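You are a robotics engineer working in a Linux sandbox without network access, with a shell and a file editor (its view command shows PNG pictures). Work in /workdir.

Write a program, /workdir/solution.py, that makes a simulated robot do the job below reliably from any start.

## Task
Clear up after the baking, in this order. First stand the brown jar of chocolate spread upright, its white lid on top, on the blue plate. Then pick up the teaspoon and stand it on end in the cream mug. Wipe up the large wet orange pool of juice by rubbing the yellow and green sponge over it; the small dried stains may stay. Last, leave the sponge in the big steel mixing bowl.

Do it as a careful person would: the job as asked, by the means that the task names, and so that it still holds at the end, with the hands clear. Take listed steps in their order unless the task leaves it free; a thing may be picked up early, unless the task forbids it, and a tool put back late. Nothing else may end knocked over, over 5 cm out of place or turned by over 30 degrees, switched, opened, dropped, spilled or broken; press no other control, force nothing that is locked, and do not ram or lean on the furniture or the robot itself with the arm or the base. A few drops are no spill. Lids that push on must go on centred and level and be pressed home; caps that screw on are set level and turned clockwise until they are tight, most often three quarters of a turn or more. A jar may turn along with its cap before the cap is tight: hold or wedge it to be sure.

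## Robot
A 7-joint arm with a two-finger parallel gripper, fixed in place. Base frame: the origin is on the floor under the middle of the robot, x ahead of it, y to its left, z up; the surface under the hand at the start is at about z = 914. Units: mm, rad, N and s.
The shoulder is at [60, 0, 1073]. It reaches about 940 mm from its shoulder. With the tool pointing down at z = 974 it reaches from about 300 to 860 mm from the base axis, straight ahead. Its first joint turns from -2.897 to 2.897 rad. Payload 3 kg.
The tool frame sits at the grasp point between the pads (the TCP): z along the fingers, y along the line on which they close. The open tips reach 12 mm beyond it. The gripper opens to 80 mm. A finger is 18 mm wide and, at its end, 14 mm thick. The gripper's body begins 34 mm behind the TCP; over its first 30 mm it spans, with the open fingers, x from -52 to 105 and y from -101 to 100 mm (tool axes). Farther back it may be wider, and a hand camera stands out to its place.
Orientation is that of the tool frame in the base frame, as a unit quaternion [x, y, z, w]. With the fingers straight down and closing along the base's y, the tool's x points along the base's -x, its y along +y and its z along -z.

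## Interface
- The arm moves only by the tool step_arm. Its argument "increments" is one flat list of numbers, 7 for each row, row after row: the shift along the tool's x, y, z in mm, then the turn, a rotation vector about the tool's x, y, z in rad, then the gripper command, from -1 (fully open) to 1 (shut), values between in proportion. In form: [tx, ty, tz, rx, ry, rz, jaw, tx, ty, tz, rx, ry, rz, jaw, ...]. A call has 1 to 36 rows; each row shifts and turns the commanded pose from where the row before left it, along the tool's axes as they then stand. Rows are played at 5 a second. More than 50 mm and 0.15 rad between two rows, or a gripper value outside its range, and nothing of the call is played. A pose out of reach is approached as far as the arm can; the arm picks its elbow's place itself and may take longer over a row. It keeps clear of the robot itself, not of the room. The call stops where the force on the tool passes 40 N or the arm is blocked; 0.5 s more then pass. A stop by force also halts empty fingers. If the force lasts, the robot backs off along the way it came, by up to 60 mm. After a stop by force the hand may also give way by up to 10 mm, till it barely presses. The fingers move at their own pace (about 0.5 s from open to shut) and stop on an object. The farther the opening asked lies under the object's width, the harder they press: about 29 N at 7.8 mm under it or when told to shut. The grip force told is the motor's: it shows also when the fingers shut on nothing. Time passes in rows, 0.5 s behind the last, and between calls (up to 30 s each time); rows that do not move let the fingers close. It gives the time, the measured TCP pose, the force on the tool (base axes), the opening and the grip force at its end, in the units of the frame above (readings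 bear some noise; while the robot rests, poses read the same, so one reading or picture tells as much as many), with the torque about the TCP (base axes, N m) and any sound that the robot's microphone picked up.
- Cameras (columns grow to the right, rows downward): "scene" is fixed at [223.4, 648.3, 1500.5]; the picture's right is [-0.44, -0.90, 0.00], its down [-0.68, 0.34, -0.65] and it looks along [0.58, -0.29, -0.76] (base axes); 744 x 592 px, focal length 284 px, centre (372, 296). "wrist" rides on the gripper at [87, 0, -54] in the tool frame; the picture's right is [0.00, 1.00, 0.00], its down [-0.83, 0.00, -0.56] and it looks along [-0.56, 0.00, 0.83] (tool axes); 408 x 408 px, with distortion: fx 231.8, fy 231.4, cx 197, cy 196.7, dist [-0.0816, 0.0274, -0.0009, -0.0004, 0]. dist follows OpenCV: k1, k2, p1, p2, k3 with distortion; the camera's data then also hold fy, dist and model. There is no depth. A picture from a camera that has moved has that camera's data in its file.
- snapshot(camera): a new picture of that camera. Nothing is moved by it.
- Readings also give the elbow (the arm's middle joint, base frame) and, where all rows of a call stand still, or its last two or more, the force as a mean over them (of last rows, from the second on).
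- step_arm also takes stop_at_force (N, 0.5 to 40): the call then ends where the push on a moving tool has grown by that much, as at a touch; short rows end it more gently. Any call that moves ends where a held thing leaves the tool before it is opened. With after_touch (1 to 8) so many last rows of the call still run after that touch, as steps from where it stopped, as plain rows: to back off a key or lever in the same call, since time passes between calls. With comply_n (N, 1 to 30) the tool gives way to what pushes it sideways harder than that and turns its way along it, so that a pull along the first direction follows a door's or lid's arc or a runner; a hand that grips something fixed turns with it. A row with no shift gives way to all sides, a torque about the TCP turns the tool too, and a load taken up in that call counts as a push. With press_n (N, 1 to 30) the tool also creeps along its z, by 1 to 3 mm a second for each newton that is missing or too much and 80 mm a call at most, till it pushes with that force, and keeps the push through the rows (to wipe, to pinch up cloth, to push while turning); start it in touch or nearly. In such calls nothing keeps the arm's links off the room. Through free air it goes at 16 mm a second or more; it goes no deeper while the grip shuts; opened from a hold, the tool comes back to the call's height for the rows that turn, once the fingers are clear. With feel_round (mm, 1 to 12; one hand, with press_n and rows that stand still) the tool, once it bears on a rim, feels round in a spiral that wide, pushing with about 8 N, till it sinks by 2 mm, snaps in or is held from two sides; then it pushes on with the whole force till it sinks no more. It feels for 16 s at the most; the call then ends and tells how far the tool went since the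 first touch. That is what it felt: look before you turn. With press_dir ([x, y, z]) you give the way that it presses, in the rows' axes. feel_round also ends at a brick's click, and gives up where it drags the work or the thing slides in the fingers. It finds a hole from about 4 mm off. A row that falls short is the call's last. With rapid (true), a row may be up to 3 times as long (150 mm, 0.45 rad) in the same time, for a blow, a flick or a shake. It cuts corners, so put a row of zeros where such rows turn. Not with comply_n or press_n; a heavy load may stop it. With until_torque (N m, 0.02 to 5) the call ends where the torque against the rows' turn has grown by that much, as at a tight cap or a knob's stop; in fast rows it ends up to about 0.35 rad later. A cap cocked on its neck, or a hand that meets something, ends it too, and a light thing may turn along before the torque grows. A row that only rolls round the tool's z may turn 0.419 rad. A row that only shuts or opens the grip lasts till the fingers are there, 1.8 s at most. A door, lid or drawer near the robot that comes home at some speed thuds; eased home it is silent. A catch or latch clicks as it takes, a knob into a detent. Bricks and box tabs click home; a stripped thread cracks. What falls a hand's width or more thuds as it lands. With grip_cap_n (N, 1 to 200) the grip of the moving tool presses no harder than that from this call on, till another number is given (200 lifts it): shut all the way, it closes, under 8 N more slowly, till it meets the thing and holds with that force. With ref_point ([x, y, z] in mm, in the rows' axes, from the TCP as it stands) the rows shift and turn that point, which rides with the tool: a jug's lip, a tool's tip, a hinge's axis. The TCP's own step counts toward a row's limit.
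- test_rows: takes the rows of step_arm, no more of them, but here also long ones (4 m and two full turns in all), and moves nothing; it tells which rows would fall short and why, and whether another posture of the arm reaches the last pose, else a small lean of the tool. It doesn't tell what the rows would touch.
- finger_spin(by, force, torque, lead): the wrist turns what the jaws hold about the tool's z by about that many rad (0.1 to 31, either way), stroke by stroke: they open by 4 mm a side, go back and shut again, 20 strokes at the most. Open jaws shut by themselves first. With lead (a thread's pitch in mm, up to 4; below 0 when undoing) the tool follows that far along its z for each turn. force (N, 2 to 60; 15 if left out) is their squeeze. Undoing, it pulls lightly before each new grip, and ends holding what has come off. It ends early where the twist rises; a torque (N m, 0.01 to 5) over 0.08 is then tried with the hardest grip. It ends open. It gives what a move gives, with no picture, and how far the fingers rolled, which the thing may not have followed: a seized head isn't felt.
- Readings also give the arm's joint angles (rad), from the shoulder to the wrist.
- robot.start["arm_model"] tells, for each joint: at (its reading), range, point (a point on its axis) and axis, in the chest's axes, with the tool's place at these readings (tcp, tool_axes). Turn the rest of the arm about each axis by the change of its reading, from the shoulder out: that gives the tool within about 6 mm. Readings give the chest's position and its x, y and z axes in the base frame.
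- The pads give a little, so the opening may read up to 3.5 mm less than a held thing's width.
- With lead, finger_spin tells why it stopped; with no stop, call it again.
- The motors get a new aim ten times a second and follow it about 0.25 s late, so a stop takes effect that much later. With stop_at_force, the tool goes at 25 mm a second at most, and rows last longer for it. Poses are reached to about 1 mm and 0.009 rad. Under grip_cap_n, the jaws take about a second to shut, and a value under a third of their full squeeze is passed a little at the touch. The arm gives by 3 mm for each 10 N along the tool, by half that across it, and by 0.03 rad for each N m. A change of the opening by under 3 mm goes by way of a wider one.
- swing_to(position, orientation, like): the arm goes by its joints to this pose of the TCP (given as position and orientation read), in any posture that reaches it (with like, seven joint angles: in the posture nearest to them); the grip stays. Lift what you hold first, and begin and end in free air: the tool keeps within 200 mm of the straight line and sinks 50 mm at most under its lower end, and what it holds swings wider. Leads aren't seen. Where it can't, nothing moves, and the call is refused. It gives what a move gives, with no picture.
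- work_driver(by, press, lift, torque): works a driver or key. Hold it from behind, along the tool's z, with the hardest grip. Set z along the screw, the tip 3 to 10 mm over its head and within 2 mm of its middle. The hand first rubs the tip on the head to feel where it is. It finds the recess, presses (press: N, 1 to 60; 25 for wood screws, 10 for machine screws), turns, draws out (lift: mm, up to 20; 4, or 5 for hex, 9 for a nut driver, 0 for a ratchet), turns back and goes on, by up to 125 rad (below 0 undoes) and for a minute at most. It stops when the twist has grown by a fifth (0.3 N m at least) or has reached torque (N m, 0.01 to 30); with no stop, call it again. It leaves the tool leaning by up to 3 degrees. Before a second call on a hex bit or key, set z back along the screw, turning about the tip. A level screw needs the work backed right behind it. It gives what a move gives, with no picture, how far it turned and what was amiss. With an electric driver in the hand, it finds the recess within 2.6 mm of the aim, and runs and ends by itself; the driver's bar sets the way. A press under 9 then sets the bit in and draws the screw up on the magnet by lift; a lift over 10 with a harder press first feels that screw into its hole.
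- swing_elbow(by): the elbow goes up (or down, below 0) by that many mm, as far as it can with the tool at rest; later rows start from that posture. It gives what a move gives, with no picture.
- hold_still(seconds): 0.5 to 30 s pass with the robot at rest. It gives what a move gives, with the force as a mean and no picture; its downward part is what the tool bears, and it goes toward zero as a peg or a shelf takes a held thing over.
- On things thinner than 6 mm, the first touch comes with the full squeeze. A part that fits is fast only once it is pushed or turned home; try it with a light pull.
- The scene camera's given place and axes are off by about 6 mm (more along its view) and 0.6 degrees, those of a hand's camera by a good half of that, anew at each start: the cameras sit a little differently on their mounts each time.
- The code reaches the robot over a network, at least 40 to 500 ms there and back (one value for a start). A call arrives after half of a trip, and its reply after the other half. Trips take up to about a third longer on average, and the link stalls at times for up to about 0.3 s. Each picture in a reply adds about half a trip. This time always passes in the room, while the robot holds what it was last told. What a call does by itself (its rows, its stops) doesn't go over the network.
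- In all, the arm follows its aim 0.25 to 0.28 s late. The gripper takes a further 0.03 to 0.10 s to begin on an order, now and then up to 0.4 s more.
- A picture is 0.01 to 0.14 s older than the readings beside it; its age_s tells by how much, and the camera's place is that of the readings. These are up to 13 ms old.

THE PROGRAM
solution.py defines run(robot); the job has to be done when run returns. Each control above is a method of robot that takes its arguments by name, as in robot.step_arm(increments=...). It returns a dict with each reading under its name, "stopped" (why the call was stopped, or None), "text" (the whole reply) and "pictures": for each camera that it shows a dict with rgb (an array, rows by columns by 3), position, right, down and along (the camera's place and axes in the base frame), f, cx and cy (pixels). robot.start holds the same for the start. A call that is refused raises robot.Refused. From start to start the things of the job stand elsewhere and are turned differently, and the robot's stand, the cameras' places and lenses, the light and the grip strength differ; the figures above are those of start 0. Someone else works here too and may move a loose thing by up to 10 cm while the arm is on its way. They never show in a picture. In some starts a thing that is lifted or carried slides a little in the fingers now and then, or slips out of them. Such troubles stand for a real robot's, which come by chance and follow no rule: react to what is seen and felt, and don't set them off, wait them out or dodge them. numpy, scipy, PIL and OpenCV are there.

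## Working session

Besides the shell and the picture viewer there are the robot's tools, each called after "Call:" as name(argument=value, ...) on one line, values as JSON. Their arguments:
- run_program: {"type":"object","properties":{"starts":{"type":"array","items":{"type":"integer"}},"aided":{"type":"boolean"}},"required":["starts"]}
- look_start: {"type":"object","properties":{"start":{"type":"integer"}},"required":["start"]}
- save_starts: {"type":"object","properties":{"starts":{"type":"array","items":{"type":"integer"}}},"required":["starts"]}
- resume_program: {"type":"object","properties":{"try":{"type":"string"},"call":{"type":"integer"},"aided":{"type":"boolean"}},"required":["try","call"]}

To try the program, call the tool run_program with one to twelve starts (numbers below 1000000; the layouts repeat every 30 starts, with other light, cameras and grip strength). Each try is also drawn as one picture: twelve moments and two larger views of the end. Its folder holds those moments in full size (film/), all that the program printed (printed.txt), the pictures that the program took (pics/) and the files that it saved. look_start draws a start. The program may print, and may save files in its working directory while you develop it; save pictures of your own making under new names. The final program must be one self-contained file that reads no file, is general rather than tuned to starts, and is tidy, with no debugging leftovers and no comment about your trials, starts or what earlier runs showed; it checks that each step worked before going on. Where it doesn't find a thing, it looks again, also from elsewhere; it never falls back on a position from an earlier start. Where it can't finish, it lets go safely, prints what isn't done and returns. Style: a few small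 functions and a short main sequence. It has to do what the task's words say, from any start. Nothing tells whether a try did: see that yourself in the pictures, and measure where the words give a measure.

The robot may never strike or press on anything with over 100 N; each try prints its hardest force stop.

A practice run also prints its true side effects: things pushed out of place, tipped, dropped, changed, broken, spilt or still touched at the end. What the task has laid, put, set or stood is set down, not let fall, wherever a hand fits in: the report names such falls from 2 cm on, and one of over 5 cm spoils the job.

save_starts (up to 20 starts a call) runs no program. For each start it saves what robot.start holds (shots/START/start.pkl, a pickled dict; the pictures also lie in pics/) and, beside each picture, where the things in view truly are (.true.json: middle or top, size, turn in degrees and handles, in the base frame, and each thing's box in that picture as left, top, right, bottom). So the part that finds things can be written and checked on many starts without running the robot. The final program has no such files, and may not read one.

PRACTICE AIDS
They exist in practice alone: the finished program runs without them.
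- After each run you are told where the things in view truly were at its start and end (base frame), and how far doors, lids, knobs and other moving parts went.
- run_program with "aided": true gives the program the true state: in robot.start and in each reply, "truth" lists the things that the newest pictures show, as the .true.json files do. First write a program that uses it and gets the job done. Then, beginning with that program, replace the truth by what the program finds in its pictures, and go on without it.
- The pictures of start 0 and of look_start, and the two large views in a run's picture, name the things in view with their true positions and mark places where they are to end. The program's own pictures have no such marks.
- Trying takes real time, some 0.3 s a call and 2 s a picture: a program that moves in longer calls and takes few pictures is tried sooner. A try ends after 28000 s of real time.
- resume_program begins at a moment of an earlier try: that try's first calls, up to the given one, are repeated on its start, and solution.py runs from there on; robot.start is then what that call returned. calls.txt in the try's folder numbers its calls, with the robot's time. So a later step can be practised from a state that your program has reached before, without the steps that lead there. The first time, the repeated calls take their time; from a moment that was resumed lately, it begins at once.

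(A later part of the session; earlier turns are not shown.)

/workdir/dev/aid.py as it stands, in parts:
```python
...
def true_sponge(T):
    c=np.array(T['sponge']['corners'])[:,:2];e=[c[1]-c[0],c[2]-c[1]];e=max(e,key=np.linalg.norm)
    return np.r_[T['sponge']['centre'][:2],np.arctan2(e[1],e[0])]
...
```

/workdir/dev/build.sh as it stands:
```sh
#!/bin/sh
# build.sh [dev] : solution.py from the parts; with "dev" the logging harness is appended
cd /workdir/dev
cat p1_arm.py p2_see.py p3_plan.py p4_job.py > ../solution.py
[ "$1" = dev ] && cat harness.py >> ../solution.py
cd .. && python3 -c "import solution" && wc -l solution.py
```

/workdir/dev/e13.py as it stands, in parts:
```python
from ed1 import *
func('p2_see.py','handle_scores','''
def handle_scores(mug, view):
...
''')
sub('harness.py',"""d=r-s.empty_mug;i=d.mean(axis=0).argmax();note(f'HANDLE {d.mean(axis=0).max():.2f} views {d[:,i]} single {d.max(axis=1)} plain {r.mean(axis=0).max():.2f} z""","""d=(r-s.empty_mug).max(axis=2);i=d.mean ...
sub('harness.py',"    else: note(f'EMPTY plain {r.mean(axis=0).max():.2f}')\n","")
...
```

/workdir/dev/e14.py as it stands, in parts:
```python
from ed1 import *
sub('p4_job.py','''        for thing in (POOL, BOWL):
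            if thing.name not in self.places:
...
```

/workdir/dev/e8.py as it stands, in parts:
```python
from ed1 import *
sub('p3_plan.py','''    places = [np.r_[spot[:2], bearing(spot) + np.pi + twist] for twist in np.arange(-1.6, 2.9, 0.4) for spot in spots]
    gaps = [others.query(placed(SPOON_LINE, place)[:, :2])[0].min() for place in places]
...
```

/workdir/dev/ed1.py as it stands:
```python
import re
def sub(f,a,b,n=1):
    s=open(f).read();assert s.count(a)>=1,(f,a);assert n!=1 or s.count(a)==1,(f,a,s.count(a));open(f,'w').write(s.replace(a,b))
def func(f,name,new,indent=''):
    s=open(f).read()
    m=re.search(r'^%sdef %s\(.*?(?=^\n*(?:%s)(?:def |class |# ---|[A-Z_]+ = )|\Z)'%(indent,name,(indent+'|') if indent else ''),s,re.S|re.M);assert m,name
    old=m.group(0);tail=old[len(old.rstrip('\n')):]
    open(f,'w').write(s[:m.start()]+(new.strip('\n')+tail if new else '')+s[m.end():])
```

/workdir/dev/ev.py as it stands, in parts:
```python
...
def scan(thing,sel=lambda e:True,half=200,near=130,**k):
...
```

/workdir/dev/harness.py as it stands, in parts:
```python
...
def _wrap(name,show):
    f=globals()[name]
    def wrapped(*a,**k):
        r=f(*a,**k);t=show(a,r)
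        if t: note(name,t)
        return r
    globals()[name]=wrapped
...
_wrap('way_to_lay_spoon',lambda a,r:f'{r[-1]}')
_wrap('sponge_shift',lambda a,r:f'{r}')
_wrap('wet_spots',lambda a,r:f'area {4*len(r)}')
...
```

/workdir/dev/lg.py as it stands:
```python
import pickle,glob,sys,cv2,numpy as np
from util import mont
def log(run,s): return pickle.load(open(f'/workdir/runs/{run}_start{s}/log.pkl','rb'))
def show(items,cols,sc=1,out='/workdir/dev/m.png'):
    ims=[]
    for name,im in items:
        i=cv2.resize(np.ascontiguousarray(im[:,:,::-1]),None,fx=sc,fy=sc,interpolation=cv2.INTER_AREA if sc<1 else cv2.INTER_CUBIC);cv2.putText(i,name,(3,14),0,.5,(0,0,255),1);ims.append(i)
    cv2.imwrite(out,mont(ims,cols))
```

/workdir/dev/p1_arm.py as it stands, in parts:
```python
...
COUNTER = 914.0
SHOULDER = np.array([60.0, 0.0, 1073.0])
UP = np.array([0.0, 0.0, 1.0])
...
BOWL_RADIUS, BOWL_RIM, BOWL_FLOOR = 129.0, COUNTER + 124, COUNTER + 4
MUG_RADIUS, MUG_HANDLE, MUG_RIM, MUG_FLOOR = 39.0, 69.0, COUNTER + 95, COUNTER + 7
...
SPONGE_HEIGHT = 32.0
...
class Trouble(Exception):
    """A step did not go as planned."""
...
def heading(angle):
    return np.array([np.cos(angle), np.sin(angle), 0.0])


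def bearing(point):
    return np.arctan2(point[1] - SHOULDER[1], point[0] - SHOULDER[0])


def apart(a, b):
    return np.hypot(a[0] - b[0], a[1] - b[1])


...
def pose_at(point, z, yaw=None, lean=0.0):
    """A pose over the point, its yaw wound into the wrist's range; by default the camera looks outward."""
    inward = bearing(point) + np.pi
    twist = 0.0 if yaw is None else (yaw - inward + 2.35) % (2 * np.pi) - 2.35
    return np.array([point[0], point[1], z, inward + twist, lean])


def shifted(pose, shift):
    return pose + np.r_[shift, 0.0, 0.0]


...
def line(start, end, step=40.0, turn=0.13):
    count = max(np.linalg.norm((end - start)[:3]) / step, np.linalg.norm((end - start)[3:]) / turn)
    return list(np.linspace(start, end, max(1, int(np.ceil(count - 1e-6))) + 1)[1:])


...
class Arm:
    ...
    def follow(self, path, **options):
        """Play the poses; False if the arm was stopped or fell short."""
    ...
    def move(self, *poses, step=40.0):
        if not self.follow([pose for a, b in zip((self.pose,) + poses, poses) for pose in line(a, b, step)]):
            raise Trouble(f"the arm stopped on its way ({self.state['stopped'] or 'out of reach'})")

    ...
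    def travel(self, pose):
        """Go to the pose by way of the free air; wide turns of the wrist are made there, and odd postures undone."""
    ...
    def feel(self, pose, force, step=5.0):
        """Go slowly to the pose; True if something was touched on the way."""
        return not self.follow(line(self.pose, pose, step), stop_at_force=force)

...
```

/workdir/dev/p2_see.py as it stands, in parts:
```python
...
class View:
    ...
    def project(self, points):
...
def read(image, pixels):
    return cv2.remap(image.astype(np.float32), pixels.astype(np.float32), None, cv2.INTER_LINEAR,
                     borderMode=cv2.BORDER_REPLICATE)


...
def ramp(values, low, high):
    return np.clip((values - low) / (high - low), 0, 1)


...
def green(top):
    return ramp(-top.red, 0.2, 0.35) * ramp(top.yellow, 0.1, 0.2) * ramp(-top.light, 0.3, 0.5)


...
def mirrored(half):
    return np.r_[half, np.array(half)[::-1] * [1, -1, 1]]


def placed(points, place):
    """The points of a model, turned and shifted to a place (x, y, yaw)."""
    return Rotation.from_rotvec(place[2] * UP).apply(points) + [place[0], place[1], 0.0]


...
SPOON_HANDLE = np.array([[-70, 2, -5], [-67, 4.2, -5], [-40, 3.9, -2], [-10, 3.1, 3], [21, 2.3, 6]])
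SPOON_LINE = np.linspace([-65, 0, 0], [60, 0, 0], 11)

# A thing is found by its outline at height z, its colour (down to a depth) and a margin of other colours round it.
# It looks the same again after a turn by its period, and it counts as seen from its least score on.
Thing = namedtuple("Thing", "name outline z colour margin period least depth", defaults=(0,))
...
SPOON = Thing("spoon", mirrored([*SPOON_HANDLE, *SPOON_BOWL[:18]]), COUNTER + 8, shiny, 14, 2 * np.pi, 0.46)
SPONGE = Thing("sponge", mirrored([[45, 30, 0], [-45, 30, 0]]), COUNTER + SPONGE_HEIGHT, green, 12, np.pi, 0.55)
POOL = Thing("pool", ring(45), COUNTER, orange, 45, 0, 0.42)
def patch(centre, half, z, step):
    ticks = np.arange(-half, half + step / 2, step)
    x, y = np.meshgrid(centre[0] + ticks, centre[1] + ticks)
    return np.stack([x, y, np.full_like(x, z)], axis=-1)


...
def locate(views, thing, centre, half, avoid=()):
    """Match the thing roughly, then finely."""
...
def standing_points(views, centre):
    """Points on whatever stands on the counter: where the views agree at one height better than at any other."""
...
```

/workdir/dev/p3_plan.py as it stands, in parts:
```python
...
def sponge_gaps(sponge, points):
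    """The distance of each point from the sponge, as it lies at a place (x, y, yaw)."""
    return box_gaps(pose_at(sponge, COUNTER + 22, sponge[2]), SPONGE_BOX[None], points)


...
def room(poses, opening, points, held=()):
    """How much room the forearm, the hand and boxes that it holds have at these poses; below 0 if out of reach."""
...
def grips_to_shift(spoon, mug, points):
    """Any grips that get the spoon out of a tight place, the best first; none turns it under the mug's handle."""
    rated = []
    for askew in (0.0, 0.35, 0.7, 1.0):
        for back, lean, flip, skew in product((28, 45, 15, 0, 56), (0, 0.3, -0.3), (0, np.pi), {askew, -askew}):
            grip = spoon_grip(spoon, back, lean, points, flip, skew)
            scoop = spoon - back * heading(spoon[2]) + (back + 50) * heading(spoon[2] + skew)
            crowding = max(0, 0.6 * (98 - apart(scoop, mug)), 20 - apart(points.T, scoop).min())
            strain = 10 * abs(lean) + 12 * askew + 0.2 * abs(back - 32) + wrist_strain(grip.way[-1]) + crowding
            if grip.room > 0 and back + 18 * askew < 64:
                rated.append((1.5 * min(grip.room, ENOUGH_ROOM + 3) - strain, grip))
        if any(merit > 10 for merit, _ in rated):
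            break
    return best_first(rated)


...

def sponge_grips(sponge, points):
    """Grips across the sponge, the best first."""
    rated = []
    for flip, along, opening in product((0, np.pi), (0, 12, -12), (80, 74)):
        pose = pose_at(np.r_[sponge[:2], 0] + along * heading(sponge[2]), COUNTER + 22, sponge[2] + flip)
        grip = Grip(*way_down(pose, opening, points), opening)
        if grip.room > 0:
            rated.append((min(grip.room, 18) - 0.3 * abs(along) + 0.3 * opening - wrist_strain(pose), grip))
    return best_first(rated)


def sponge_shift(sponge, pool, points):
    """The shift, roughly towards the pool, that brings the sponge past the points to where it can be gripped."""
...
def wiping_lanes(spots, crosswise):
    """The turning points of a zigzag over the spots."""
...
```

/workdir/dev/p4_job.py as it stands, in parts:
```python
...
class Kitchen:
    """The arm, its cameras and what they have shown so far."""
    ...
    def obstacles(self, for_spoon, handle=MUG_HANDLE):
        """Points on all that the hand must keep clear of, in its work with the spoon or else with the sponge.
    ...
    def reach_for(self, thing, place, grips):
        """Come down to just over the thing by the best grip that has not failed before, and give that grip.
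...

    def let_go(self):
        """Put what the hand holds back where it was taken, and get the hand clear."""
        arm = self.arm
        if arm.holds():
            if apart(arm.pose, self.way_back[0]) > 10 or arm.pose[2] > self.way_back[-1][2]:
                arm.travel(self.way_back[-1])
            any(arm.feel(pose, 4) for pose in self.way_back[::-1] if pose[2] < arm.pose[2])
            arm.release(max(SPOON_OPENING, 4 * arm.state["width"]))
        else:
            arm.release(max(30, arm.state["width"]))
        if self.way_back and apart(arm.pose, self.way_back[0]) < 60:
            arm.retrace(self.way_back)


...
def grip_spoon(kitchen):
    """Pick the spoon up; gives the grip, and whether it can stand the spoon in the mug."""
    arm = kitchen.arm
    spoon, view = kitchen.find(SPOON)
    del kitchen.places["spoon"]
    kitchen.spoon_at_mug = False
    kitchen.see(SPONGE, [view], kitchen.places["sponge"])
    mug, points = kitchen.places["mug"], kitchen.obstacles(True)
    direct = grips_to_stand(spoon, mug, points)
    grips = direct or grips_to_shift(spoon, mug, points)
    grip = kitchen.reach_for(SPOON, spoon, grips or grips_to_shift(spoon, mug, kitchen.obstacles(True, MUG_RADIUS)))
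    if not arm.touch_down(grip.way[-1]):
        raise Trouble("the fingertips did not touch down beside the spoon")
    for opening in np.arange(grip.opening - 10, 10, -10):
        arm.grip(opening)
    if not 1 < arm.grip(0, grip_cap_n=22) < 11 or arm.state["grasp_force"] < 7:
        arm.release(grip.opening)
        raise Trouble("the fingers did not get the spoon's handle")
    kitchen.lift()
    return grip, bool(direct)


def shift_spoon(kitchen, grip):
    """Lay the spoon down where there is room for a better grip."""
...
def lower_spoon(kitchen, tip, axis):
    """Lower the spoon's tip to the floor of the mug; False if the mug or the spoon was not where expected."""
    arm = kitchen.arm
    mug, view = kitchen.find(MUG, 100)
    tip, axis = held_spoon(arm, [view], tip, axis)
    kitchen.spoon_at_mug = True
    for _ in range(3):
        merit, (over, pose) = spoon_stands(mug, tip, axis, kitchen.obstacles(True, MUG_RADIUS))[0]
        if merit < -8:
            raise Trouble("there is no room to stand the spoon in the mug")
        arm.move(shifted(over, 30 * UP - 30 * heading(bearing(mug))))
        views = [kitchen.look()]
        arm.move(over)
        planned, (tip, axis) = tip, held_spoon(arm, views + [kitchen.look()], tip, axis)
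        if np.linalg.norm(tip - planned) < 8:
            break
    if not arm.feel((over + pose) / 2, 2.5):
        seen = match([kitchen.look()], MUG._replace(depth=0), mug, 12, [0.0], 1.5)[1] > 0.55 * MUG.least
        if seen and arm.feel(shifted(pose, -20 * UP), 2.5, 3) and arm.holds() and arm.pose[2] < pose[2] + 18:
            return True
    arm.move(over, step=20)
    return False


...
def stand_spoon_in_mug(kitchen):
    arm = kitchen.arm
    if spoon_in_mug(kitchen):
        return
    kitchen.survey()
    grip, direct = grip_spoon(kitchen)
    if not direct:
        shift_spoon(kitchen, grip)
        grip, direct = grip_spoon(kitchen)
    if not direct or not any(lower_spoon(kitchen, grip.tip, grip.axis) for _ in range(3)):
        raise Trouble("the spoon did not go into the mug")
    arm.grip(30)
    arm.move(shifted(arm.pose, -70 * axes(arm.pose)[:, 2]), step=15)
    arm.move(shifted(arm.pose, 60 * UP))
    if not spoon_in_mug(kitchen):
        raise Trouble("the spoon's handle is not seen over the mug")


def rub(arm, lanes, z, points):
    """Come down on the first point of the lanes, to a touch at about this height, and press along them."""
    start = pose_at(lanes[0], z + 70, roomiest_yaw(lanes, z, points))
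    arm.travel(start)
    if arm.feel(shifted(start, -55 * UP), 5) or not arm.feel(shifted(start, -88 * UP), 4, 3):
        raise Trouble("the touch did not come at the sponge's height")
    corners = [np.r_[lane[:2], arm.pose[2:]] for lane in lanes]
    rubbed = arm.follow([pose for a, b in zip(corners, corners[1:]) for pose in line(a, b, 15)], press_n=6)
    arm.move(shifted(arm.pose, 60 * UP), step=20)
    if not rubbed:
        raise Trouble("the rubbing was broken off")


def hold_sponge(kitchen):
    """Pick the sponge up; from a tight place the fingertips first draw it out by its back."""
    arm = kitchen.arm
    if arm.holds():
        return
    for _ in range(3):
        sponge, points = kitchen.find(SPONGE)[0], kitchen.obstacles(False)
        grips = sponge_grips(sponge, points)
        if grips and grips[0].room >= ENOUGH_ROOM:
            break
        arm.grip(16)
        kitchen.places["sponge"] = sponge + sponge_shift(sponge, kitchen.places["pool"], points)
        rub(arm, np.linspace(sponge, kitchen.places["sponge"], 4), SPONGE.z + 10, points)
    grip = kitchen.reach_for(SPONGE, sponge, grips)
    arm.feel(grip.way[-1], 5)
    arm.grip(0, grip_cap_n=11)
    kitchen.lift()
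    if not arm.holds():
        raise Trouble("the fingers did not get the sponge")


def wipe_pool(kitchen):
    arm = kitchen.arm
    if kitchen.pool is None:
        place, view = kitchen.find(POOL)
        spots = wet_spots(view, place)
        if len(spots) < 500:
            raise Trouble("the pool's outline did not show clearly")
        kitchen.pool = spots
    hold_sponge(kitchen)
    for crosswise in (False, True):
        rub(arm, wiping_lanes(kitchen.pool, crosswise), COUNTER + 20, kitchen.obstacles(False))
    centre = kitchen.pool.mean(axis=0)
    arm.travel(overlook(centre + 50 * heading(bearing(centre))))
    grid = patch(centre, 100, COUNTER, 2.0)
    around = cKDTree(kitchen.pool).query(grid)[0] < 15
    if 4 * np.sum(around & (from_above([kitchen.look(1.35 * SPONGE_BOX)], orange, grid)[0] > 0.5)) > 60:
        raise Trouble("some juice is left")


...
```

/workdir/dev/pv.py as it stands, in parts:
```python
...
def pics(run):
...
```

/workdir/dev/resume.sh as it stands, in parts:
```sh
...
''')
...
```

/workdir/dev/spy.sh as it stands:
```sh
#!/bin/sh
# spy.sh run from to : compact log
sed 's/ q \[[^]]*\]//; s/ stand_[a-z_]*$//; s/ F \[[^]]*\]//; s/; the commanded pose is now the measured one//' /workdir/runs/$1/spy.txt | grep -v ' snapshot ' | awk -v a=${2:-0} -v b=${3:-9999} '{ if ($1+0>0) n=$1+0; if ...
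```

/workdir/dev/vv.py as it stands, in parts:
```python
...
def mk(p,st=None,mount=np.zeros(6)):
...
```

```bash
cd /workdir/dev && cat > e15.py <<'E'
from ed1 import *
sub('p3_plan.py','if grip.room > 0 and back + 18 * askew < 64:','if grip.room > 3 and back + 18 * askew < 64:')
func('p3_plan.py','roomiest_yaw','''
def roomiest_yaw(spots, z, opening, points):
    """The yaw that leaves the hand most room while it passes over the spots at this height, as (merit, yaw)."""
    def merit(twist):
        yaw = bearing(spots.mean(axis=0)) + np.pi + twist
        poses = [pose_at(spot, z + rise, yaw) for spot in spots for rise in (0, 35, 70)]
        return min(room(poses, opening, points), 30) - 2 * abs(twist - 0.5), yaw
    return max(map(merit, np.arange(-1.25, 3.1, 0.25)))
''')
sub('p3_plan.py','def sponge_grips(sponge, points):','''def lane_to_free_spoon(spoon, spots, border, points):
    """A lane along which shut fingertips, set on the spoon's back, draw it from a tight place to one of the spots."""
    def gain(shift):
        return min(others.query((body + share * shift)[:, :2])[0].min() / share for share in (0.25, 0.5, 0.75, 1))
    others, body = cKDTree(np.r_[border, points][:, :2]), placed(SPOON_LINE, spoon)
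    shifts = [(spot - spoon) * [1, 1, 0] for spot in spots if 50 < apart(spot, spoon) < 140]
    for shift in sorted(shifts, key=gain, reverse=True)[:3]:
        lanes = [np.linspace(point, point + shift, 4) for point in body[1::2]]
        merit, best = max((roomiest_yaw(lane, COUNTER + 20, 0, points)[0], k) for k, lane in enumerate(lanes))
        if merit > 0:
            return lanes[best]
    raise Trouble("there is no room to get at the spoon")


def sponge_grips(sponge, points):''')
sub('p4_job.py','''    grips = direct or grips_to_shift(spoon, mug, points)
    grip = kitchen.reach_for(SPOON, spoon, grips or grips_to_shift(spoon, mug, kitchen.obstacles(True, MUG_RADIUS)))
''','''    grips = direct or grips_to_shift(spoon, mug, points)
    if not grips:
        points = kitchen.obstacles(True, MUG_RADIUS)
        grips = grips_to_shift(spoon, mug, points)
    if not grips:
        kitchen.drag(lane_to_free_spoon(spoon, kitchen.spots, kitchen.border, points), COUNTER + 22, 0, points)
        raise Trouble("the spoon first had to be drawn out of a tight place")
    grip = kitchen.reach_for(SPOON, spoon, grips)
''')
s=open('p4_job.py').read()
i=s.index('def rub(');j=s.index('def hold_sponge(')
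open('p4_job.py','w').write(s[:i]+s[j:])
sub('p4_job.py','''    def let_go(self):
''','''    def rub(self, lanes, z, points):
        """Come down on the first point of the lanes, to a touch at about this height, and press along them."""
        arm = self.arm
        start = pose_at(lanes[0], z + 70, roomiest_yaw(lanes, z, arm.state["width"], points)[1])
        arm.travel(start)
        if arm.feel(shifted(start, -55 * UP), 5) or not arm.feel(shifted(start, -88 * UP), 4, 3):
            raise Trouble("the touch did not come at the expected height")
        corners = [np.r_[lane[:2], arm.pose[2:]] for lane in lanes]
        rubbed = arm.follow([pose for a, b in zip(corners, corners[1:]) for pose in line(a, b, 15)], press_n=6)
        arm.move(shifted(arm.pose, 60 * UP), step=20)
        if not rubbed:
            raise Trouble("the rubbing was broken off")

    def drag(self, lane, z, opening, points):
        """Set the empty fingertips on a thing's back and slide it along the lane."""
        self.way_back = None
        self.arm.grip(opening)
        self.rub(lane, z, points)

    def let_go(self):
''')
sub('p4_job.py','''        arm.grip(16)
        kitchen.places["sponge"] = sponge + sponge_shift(sponge, kitchen.places["pool"], points)
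        rub(arm, np.linspace(sponge, kitchen.places["sponge"], 4), SPONGE.z + 10, points)
''','''        kitchen.places["sponge"] = sponge + sponge_shift(sponge, kitchen.places["pool"], points)
        kitchen.drag(np.linspace(sponge, kitchen.places["sponge"], 4), SPONGE.z + 10, 16, points)
''')
sub('p4_job.py','rub(arm, wiping_lanes(','kitchen.rub(wiping_lanes(')
sub('harness.py',"_wrap('sponge_shift'","_wrap('lane_to_free_spoon',lambda a,r:f'{r[0]} {r[-1]} {roomiest_yaw(r,COUNTER+20,0,a[3])}')\n_wrap('sponge_shift'")
E
python3 e15.py; sh resume.sh 030_start366 1
```

```text
1269 solution.py
```

Call:
resume_program(try="030_start366", call=108, aided=true)

```text
start 366: the program ran to its end; ended at 590 s after 314 calls; force stops 0; side effects: top sponge was laid on the spill, not wiped over it; picture: runs/032_start366/film.png
truly, at the start (base frame, mm): choc spread jar middle [420.0, -270.0, 973.0], turned -90.0 degrees; side plate middle [387.0, -647.0, 924.0], turned -43.0 degrees; teaspoon middle [587.0, -15.0, 921.0], turned 174.0 degrees; mug middle [688.0, -121.0, 961.0], turned -81.0 degrees; sponge middle [725.0, 38.0, 930.0]; steel mixing bowl middle [420.0, -270.0, 976.0], turned -90.0 degrees; lid middle [420.0, -270.0, 1021.0], turned -90.0 degrees
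truly, at the end (base frame, mm): choc spread jar middle [386.0, -648.0, 975.0], turned -116.0 degrees; side plate middle [387.0, -647.0, 924.0], turned -43.0 degrees; teaspoon middle [592.0, 8.0, 921.0], turned 178.0 degrees; mug middle [688.0, -121.0, 961.0], turned -81.0 degrees; sponge middle [671.0, 47.0, 931.0]; steel mixing bowl middle [420.0, -270.0, 976.0], turned -90.0 degrees; side plate middle [660.0, -310.0, 924.0], turned -90.0 degrees
truly, parts that move: utensil drawer slides from 0 (shut) to 380 (open) mm: 0 at the start, 0 to 0 on the way, 0 at the end
stand_spoon_in_mug: the spoon first had to be drawn out of a tight place
stand_spoon_in_mug: the arm stopped on its way (stopped in row 9: the held thing left the tool; the commanded pose is now the measured one)
stand_spoon_in_mug: the spoon first had to be drawn out of a tight place
stand_spoon_in_mug: the sponge is nowhere to be seen
stand_spoon_in_mug: the sponge is nowhere to be seen
[<function stand_spoon_in_mug at 0x7fb2430205e0>, <function wipe_pool at 0x7fb243020720>, <function leave_sponge_in_bowl at 0x7fb2430207c0>]
t 589.9 calls 314
```

```bash
cd /workdir/dev && sh build.sh dev; sh spy.sh 032_start366 20 130 | grep -v "sweep\|inspect\|locate mug\|locate pool" | cut -c1-150
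```

```text
1269 solution.py
21 step_ 206.6 [577, 192, 1184] w 30.0 0.1 @ move travel find grip_spoon
   # locate spoon n=1 [577.4  195.37   2.33] score 0.72 err 2
   # locate sponge n=1 [723.5   38.5    1.44] score 0.93 err 2
   # grips_to_stand 0 
   # grips_to_shift 0 
   # grips_to_shift 0 
   # lane_to_free_spoon [596.33 175.42   0.  ] [609.83 110.42   0.  ] (np.float64(6.000000000000007), np.float64(3.898919560402066))
23 step_ 215.3 [576, 193, 1184] w 0.1 18.4 @ grip drag grip_spoon
24 step_ 218.4 [596, 175, 1006] w 0.1 17.9 @ move travel rub drag grip_spoon
25 step_ 221.2 [597, 176, 950] w 0.1 18.6 @ feel rub drag grip_spoon
26 step_ 223.4 [596, 175, 935] w 0.1 18.5 TOUCH @ feel rub drag grip_spoon
27 step_ 225.2 [611, 112, 934] w 0.1 17.8 @ rub drag grip_spoon
28 step_ 226.5 [609, 110, 991] w 0.1 18.4 @ move rub drag grip_spoon
   # TROUBLE the spoon first had to be drawn out of a tight place
29 step_ 227.9 [609, 110, 992] w 30.2 0.0 @ grip release let_go
30 step_ 231.5 [659, 34, 1167] w 30.2 0.1 @ move travel find survey
   # locate sponge n=1 [723.5   37.5    1.47] score 0.94 err 2
   # locate spoon n=5 [591.03 131.87   2.3 ] score 0.70 err 2
42 step_ 245.7 [641, -98, 1165] w 30.2 0.1 @ move travel find survey
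44 step_ 248.9 [590, 133, 1190] w 30.2 0.0 @ move travel find grip_spoon
   # locate spoon n=1 [592.03 133.37   2.33] score 0.83 err 1
   # locate sponge n=1 [722.    37.5    1.47] score 0.94 err 3
   # grips_to_stand 1 (array([620.94, 102.9 , 929.56,   2.33,   0.4 ]), 13, 36.0)
46 step_ 251.0 [591, 132, 1188] w 36.1 0.0 @ grip reach_for grip_spoon
47 step_ 252.3 [555, 123, 1199] w 36.1 0.0 @ travel reach_for grip_spoon
48 swing 254.5 [555, 123, 1199] w 36.1 0.1 @ swing travel reach_for grip_spoon
49 step_ 257.7 [620, 103, 1040] w 36.1 0.0 @ move travel reach_for grip_spoon
   # locate spoon n=1 [592.03 133.37   2.33] score 0.80 err 1
51 step_ 260.0 [621, 102, 1010] w 36.1 0.0 @ feel reach_for grip_spoon
52 step_ 261.9 [621, 103, 979] w 36.1 0.0 @ feel reach_for grip_spoon
53 step_ 263.5 [621, 103, 955] w 36.1 0.0 @ feel reach_for grip_spoon
   # match spoon off [-1.5  0. ] score 0.73
55 step_ 265.3 [621, 104, 933] w 36.1 0.1 @ feel touch_down grip_spoon
56 step_ 267.0 [621, 103, 929] w 36.1 0.1 TOUCH @ feel touch_down grip_spoon
57 step_ 268.2 [621, 103, 929] w 26.0 0.0 @ grip grip_spoon
58 step_ 269.7 [621, 103, 929] w 16.1 0.0 @ grip grip_spoon
59 step_ 271.1 [621, 103, 929] w 7.7 22.7 @ grip grip_spoon
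60 step_ 272.3 [621, 103, 929] w 7.7 23.0 @ grip grip_spoon
61 step_ 274.4 [620, 103, 1040] w 7.7 23.2 @ move retrace lift grip_spoon
62 step_ 277.3 [561, 92, 1198] w 7.7 23.1 @ travel find lower_spoon
63 swing 279.5 [562, 92, 1199] w 7.7 22.3 @ swing travel find lower_spoon
64 step_ 282.2 [657, 1, 1148] w 0.1 17.7 heard: thud stopped in row 9: the held thing left the tool @ move travel find lower_spoon
   # TROUBLE the arm stopped on its way (stopped in row 9: the held thing left the tool)
65 step_ 283.6 [657, 1, 1148] w 29.9 0.0 @ grip release let_go
66 step_ 285.9 [656, 35, 1167] w 29.9 0.0 @ move travel find survey
   # locate sponge n=1 [724.5   37.5    1.47] score 0.87 err 2
   # locate spoon n=5 [650.04  -4.54   2.93] score 0.51 err 20
78 step_ 300.1 [640, -98, 1166] w 29.9 0.0 @ move travel find survey
80 step_ 302.2 [631, -4, 1162] w 29.9 0.0 @ move travel find grip_spoon
   # locate spoon n=1 [650.04  -3.04   2.93] score 0.55 err 19
   # locate sponge n=1 [724.5   36.     1.47] score 0.87 err 2
   # grips_to_stand 0 
   # grips_to_shift 0 
   # grips_to_shift 0 
   # lane_to_free_spoon [603.6    6.93   0.  ] [502.6  -47.57   0.  ] (np.float64(0.9654615159766458), np.float64(4.850412385425))
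82 step_ 310.6 [631, -4, 1161] w 0.0 18.4 @ grip drag grip_spoon
83 step_ 312.3 [570, -4, 1198] w 0.0 18.6 @ travel rub drag grip_spoon
84 swing 315.4 [570, -4, 1199] w 0.0 18.0 @ swing travel rub drag grip_spoon
85 step_ 317.9 [603, 8, 1006] w 0.0 17.6 @ move travel rub drag grip_spoon
86 step_ 320.7 [604, 7, 950] w 0.0 18.3 @ feel rub drag grip_spoon
87 step_ 322.5 [605, 7, 941] w 0.0 17.8 TOUCH @ feel rub drag grip_spoon
88 step_ 324.9 [505, -46, 926] w 0.0 18.4 @ rub drag grip_spoon
89 step_ 326.3 [503, -48, 982] w 0.0 18.1 @ move rub drag grip_spoon
   # TROUBLE the spoon first had to be drawn out of a tight place
90 step_ 327.5 [503, -47, 983] w 30.1 0.1 @ grip release let_go
91 step_ 329.9 [567, -54, 1198] w 30.1 0.1 @ travel find survey
92 swing 333.3 [567, -54, 1199] w 30.1 0.1 @ swing travel find survey
93 step_ 334.9 [658, 32, 1169] w 30.1 0.1 @ move travel find survey
   # locate sponge n=1 [724.5  36.    0. ] score 0.00 err 55
   # locate sponge n=1 [ 944.   -126.5     0.37] score 0.20 err 323
   # locate sponge n=5 [ 946.35 -120.79    2.8 ] score 0.22 err 322
   # locate sponge n=5 [ 918.87 -125.59    1.5 ] score 0.07 err 302
   # locate sponge n=1 [ 945.   -125.      0.37] score 0.17 err 324
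   # locate sponge n=5 [ 944.92 -114.87    2.64] score 0.19 err 318
```

View /workdir/runs/032_start366/film.png

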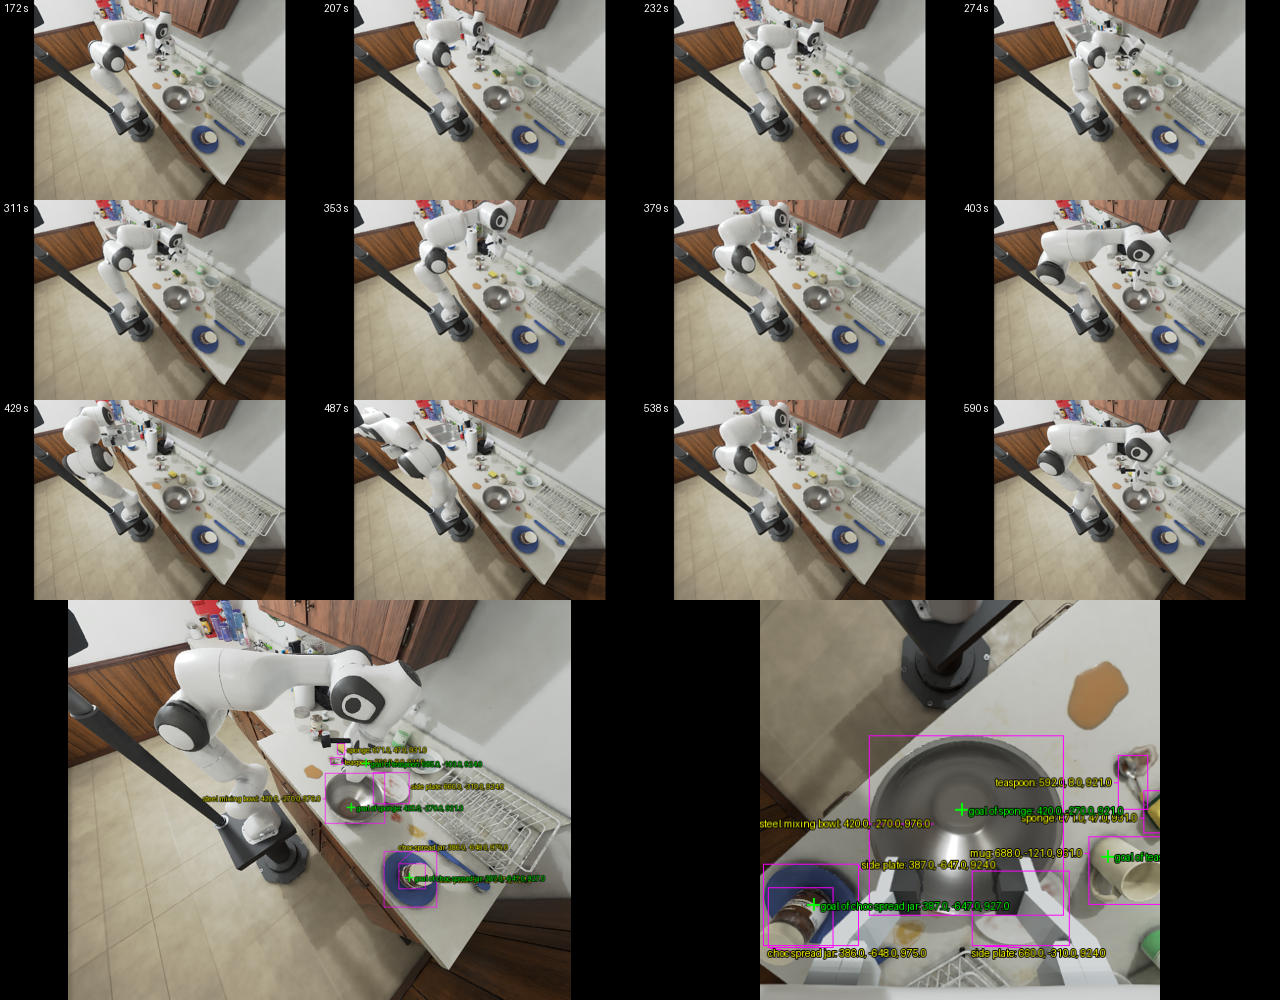

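```bash
cd /workdir/dev && python3 pv.py 032_start366 45,81,94 3 1.1
```

```text
(no output)
```

View /workdir/dev/m.png

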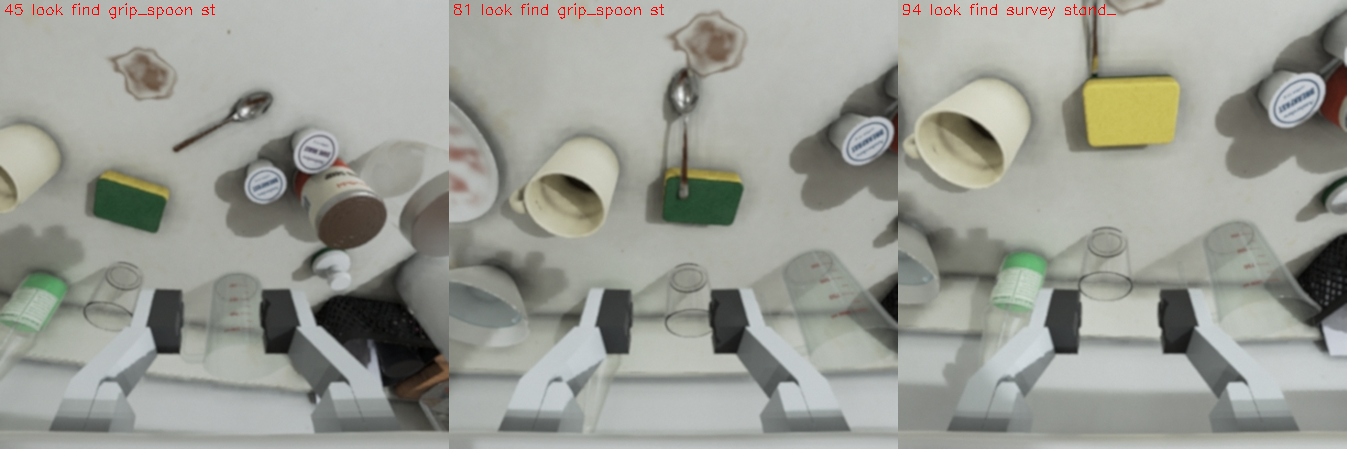

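```bash
cd /workdir/dev && cat > t64.py <<'E'
from ev import *
from pv import pics
import sys
P,L=pics('032_start366')
t,p,T,s=[x for x in P if x[0].startswith('94 ')][0];v=mk(p,s,L['mount']);tr=true_sponge(T)
g=patch(tr,20,SPONGE.z,4.);px=v.project(g);print([np.percentile(read(i,px),[5,50,95]) for i in (v.light,v.red,v.yellow)])
def yellow(top): return ramp(top.yellow-2*np.abs(top.red),0.3,0.5)
def both(top): return np.maximum(green(top),yellow(top))
print(tr,locate([v],SPONGE._replace(colour=both),tr,75))
sel=lambda e: any(k in e[1] for k in('hold_sponge','find survey','find grip_spoon')) and e[3].get('sponge',{'centre':[0,0,999]})['centre'][2]<933
for c in (green,both)[int(sys.argv[1]):][:1]:
    g,b=scan(SPONGE._replace(colour=c),sel);print(np.percentile([x[2] for x in g],[50,90,100]))
E
(timeout 560 python3 t64.py 0 > a.txt &  timeout 560 python3 t64.py 1 > b.txt; wait); cat a.txt; tail -3 b.txt
```

```text
[array([-0.2 , -0.18, -0.17]), array([0.06, 0.06, 0.07]), array([0.62, 0.63, 0.64])]
[671.    47.     1.65] (array([668.5 ,  47.  ,   1.67]), np.float32(0.87202185))
sponge good 94 med 0.92 p5 0.89 0.78[256 d2] 0.86[145 d2] 0.88[354 d4] 0.88[773 d0] 0.89[456 d0] 0.89[601 d1]
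   bad 257 p95 0.28 0.33[717 d53] 0.32[839 d51] 0.30[137 d51] 0.30[571 d50] 0.29[800 d51] 0.29[742 d353]
[1.5  2.69 4.27]
sponge good 94 med 0.90 p5 0.83 0.78[256 d2] 0.80[354 d4] 0.83[322 d1] 0.83[600 d4] 0.83[408 d2] 0.83[315 d2]
   bad 261 p95 0.31 0.38[717 d53] 0.35[137 d51] 0.35[685 d51] 0.32[485 d51] 0.32[58 d52] 0.32[716 d62]
[1.5  2.92 5.1 ]
```

```bash
cd /workdir/dev && cat > e16.py <<'E'
from ed1 import *
func('p2_see.py','green','''
def green_or_yellow(top):
    green = ramp(-top.red, 0.2, 0.35) * ramp(top.yellow, 0.1, 0.2) * ramp(-top.light, 0.3, 0.5)
    return np.maximum(green, ramp(top.yellow - 2 * np.abs(top.red), 0.3, 0.5))
''')
sub('p2_see.py','SPONGE = Thing("sponge", mirrored([[45, 30, 0], [-45, 30, 0]]), COUNTER + SPONGE_HEIGHT, green, 12, np.pi, 0.55)',
'''SPONGE = Thing("sponge", SPONGE_TOP, COUNTER + SPONGE_HEIGHT, green_or_yellow, 12, np.pi, 0.55)''')
sub('p2_see.py','''SPOON_LINE = np.linspace([-65, 0, 0], [60, 0, 0], 11)
''','''SPOON_LINE = np.linspace([-65, 0, 0], [60, 0, 0], 11)
SPONGE_TOP = mirrored([[45, 30, 0], [-45, 30, 0]])
''')
E
python3 e16.py; cat > t65.py <<'E'
from ev import *
from pv import pics
P,L=pics('032_start366')
V=[mk(p,s,L['mount']) for t,p,T,s in P if 68<=int(t.split()[0])<=77];print(len(V))
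t,p,T,s=[x for x in P if x[0].startswith('81 ')][0];v=mk(p,s,L['mount'])
sponge=true_sponge(T);c=SHOULDER+640*heading(bearing(.65*sponge+.35*L['places']['bowl']))
pts=standing_points(V,c);known = sponge_gaps(sponge, pts) < np.where(pts[:, 2] > SPONGE.z + 4, 12, 34)
for name, radius in (("mug", MUG_RADIUS + 24), ("bowl", BOWL_RADIUS + 24)): known |= apart(pts.T, L['places'][name]) < radius
pts=pts[~known];big=cv2.resize(p['rgb'],None,fx=2,fy=2)
for q in v.project(pts): cv2.circle(big,tuple((2*q).astype(int)),1,(255,0,255),-1)
cv2.imwrite('m.png',big[50:500,50:800,::-1]);print(T['teaspoon'])
spoon=np.array([650,-3,2.93]);d=cKDTree(placed(SPOON_LINE,spoon)[:,:2]).query(pts[:,:2])[0];print(pts[d<30][:,2].max(initial=0),(d<30).sum())
K=Kitchen.__new__(Kitchen);K.places={**L['places'],'sponge':sponge}
for cl in (pts,pts[d>15],pts[d>25]):
    K.clutter=cl;G=grips_to_shift(spoon,K.places['mug'],K.obstacles(True));print(len(G),[(g.way[-1],g.room) for g in G[:1]])
E
python3 t65.py
```

```text
5
{'name': 'teaspoon', 'centre': [644.0, 15.0, 937.0], 'size': [140.0, 29.0, 14.0], 'yaw': 180.0, 'tilt': 18, 'foot_top_z': [909.0, 965.0], 'handles': [[663.0, 15.0, 942.0]]}
946.0 79
0 []
0 []
0 []
```

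View /workdir/dev/m.png

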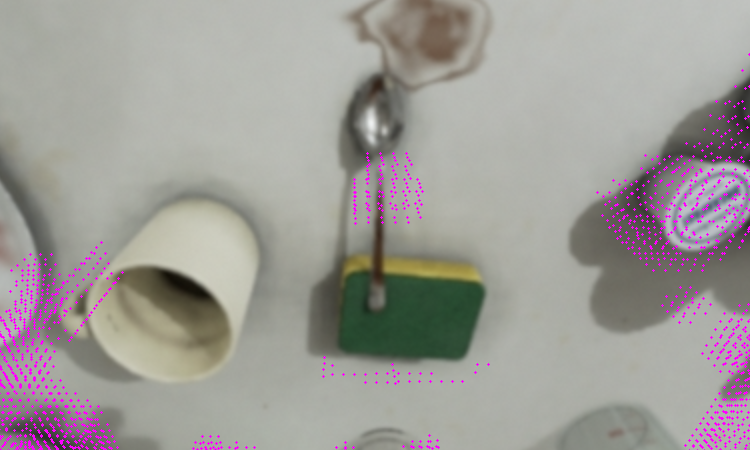

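```bash
cd /workdir/dev && sh resume.sh 032_start366 1; head -3 ../runs/032_start366/calls.txt; grep -n " 3\(27\|29\|33\|34\)\.[0-9] s" ../runs/032_start366/calls.txt
```

```text
1271 solution.py
1 0.1 s snapshot
2 4.3 s step_arm
3 4.4 s snapshot
198:198 327.5 s step_arm
199:199 329.9 s step_arm
200:200 333.3 s swing_to
201:201 334.9 s step_arm
```

Call:
resume_program(try="032_start366", call=201, aided=true)

```text
start 366: the program ran to its end; ended at 548 s after 114 calls; force stops 0; side effects: none; picture: runs/033_start366/film.png
truly, at the start (base frame, mm): choc spread jar middle [420.0, -270.0, 973.0], turned -90.0 degrees; side plate middle [387.0, -647.0, 924.0], turned -43.0 degrees; teaspoon middle [587.0, -15.0, 921.0], turned 174.0 degrees; mug middle [688.0, -121.0, 961.0], turned -81.0 degrees; sponge middle [725.0, 38.0, 930.0]; steel mixing bowl middle [420.0, -270.0, 976.0], turned -90.0 degrees; lid middle [420.0, -270.0, 1021.0], turned -90.0 degrees
truly, at the end (base frame, mm): choc spread jar middle [386.0, -648.0, 975.0], turned -116.0 degrees; side plate middle [387.0, -647.0, 924.0], turned -43.0 degrees; teaspoon middle [706.0, -96.0, 987.0], turned -154.0 degrees; mug middle [688.0, -121.0, 961.0], turned -81.0 degrees; sponge middle [419.0, -270.0, 934.0]; steel mixing bowl middle [420.0, -270.0, 976.0], turned -90.0 degrees; side plate middle [660.0, -310.0, 924.0], turned -90.0 degrees; lid middle [386.0, -648.0, 1024.0], turned -116.0 degrees
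truly, parts that move: utensil drawer slides from 0 (shut) to 380 (open) mm: 0 at the start, 0 to 0 on the way, 0 at the end; coffee drawer slides from 0 (shut) to 380 (open) mm: 0 at the start, 0 to 0 on the way, 0 at the end
[]
t 547.5 calls 114
```

```bash
cd /workdir/dev && sh build.sh dev; sh spy.sh 033_start366 | grep "#" | grep -v "locate mug" | cut -c1-130 | tail -22; python3 pv.py 033_start366 95-114 4 0.7
```

```text
1271 solution.py
   # grips_to_stand 2 (array([624.44, 100.79, 929.56,   2.33,   0.4 ]), 13, 36.0)
   # locate spoon n=1 [601.04 126.46   2.36] score 0.79 err 3
   # match spoon off [-1.5  1.5] score 0.67
   # fit_held_spoon side 1 tip [97.27  5.59 70.86] was [92.46 -0.   48.38] true [ 92.28 -12.81  56.09] score 0.25
   # fit_held_spoon side -1 tip [ 93.49 -10.38  60.32] was [92.46 -0.   48.38] true [ 92.28 -12.81  56.09] score 0.84
   # spoon_stands merit 7.6 [ 688.14  -94.95 1032.05    2.98   -0.94]
   # fit_held_spoon side 1 tip [67.5  10.37 93.22] was [ 93.49 -10.38  60.32] true [ 93.23 -16.56  56.96] score 0.27
   # fit_held_spoon side -1 tip [ 93.  -12.   66.3] was [ 93.49 -10.38  60.32] true [ 93.23 -16.56  56.96] score 0.69
   # match mug off [1.5 3. ] score 0.63
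   # HANDLE 0.73 views [0.74 0.78 0.67] single [0.92 0.88 0.97] z 987.0
   # locate pool n=1 [409.54  23.46   0.  ] score 0.75 
   # wet_spots area 7472
   # locate sponge n=1 [723.5   36.     1.47] score 0.85 err 2
   # sponge_grips 0 
   # sponge_shift [-79.94  -3.19   0.  ]
   # locate sponge n=1 [646.06  34.31   1.47] score 0.90 err 0
   # sponge_grips 6 (array([646.06,  34.31, 936.  ,   1.47,   0.  ]), 16)
   # locate sponge n=1 [646.06  35.81   1.47] score 0.93 err 2
   # match sponge off [0. 0.] score 0.88
   # locate bowl n=1 [ 419.5 -270.5    0. ] score 0.42 err 1
   # match bowl off [0. 0.] score 0.38
   # locate sponge n=1 [ 418.5 -269.5    2.5] score 0.89 err 1
```

View /workdir/dev/m.png

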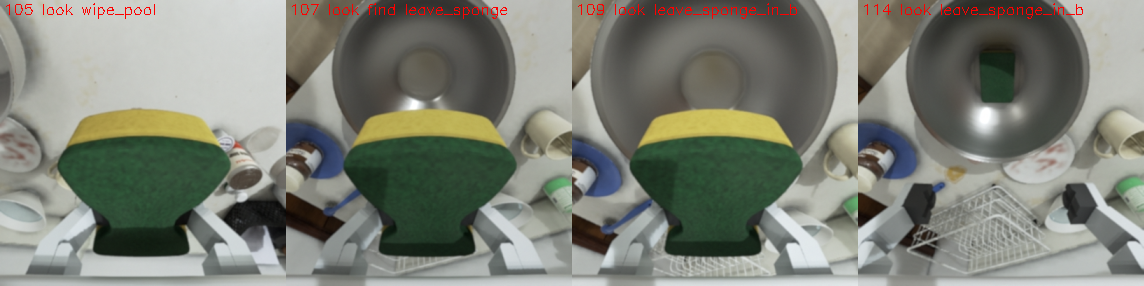

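```bash
cd /workdir/dev; n=$(grep -n "did not go into" ../runs/030_start373/spy.txt | cut -d: -f1); sh spy.sh 030_start373 | grep -B14 -A8 "did not go into" | cut -c1-150; echo; sh spy.sh 030_start367 | grep -B9 -A2 "did not touch down" | cut -c1-150
```

```text
97 step_ 172.0 [465, 441, 1203] w 36.0 0.0 @ grip reach_for grip_spoon
98 step_ 176.2 [512, 491, 1038] w 36.0 0.1 @ move travel reach_for grip_spoon
   # locate spoon n=1 [511.57 492.96   3.6 ] score 0.68 err 3
100 step_ 179.4 [511, 493, 1006] w 36.0 0.1 @ feel reach_for grip_spoon
101 step_ 181.6 [511, 493, 977] w 36.0 0.2 @ feel reach_for grip_spoon
102 step_ 183.5 [512, 494, 952] w 36.0 0.0 @ feel reach_for grip_spoon
   # match spoon off [-1.5 -1.5] score 0.57
104 step_ 186.1 [511, 493, 930] w 36.0 0.1 @ feel touch_down grip_spoon
105 step_ 188.3 [512, 493, 926] w 36.0 0.1 TOUCH @ feel touch_down grip_spoon
106 step_ 190.2 [512, 494, 926] w 26.5 0.1 @ grip grip_spoon
107 step_ 191.9 [512, 494, 926] w 15.8 0.0 @ grip grip_spoon
108 step_ 193.9 [512, 494, 926] w 5.3 18.7 @ grip grip_spoon
109 step_ 195.4 [512, 494, 926] w 5.3 18.9 @ grip grip_spoon
110 step_ 197.8 [512, 492, 1035] w 5.3 19.3 @ move retrace lift grip_spoon
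   # TROUBLE the spoon did not go into the mug
111 step_ 199.9 [512, 493, 1007] w 5.3 19.2 @ feel let_go
112 step_ 202.1 [512, 494, 978] w 5.3 19.2 @ feel let_go
113 step_ 204.0 [512, 494, 952] w 5.3 19.3 @ feel let_go
114 step_ 206.0 [512, 492, 928] w 5.3 18.7 @ feel let_go
115 step_ 207.1 [512, 492, 928] w 5.3 19.0 @ move release let_go
116 step_ 208.9 [510, 493, 929] w 36.5 0.0 @ grip release let_go
117 step_ 211.0 [512, 493, 1038] w 36.5 0.0 @ move retrace let_go
118 step_ 215.6 [372, 217, 1239] w 36.5 0.0 @ move travel sweep guesses find grip_spoon

62 step_ 82.9 [387, 392, 1199] w 50.8 0.0 @ travel reach_for grip_spoon
63 swing 86.0 [386, 392, 1200] w 50.8 0.1 @ swing travel reach_for grip_spoon
64 step_ 89.8 [566, 572, 1040] w 50.8 0.1 @ move travel reach_for grip_spoon
   # locate spoon n=1 [567.82 601.27   1.63] score 0.59 err 5
66 step_ 92.2 [570, 576, 1008] w 50.8 0.1 @ feel reach_for grip_spoon
67 step_ 94.0 [570, 575, 978] w 50.8 0.1 @ feel reach_for grip_spoon
68 step_ 95.5 [570, 576, 954] w 50.8 0.1 @ feel reach_for grip_spoon
   # match spoon off [-7.5 -1.5] score 0.42
70 step_ 97.3 [570, 575, 938] w 50.8 0.0 TOUCH @ feel touch_down grip_spoon
   # TROUBLE the fingertips did not touch down beside the spoon
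71 step_ 98.5 [570, 575, 939] w 50.8 0.1 @ grip release let_go
72 step_ 100.3 [569, 575, 1038] w 50.8 0.1 @ move retrace let_go
```

```bash
cd /workdir/dev && cat > e17.py <<'E'
from ed1 import *
sub('p4_job.py','''    grip, direct = grip_spoon(kitchen)
    if not direct:
        shift_spoon(kitchen, grip)
        grip, direct = grip_spoon(kitchen)
    if not direct or not any(lower_spoon(kitchen, grip.tip, grip.axis) for _ in range(3)):
        raise Trouble("the spoon did not go into the mug")
''','''    for _ in range(3):
        grip, direct = grip_spoon(kitchen)
        if direct:
            break
        shift_spoon(kitchen, grip)
    else:
        raise Trouble("no grip was found from which the spoon can be stood up")
    if not any(lower_spoon(kitchen, grip.tip, grip.axis) for _ in range(3)):
        raise Trouble("the spoon did not go into the mug")
''')
E
python3 e17.py; sh build.sh dev
```

```text
1274 solution.py
```

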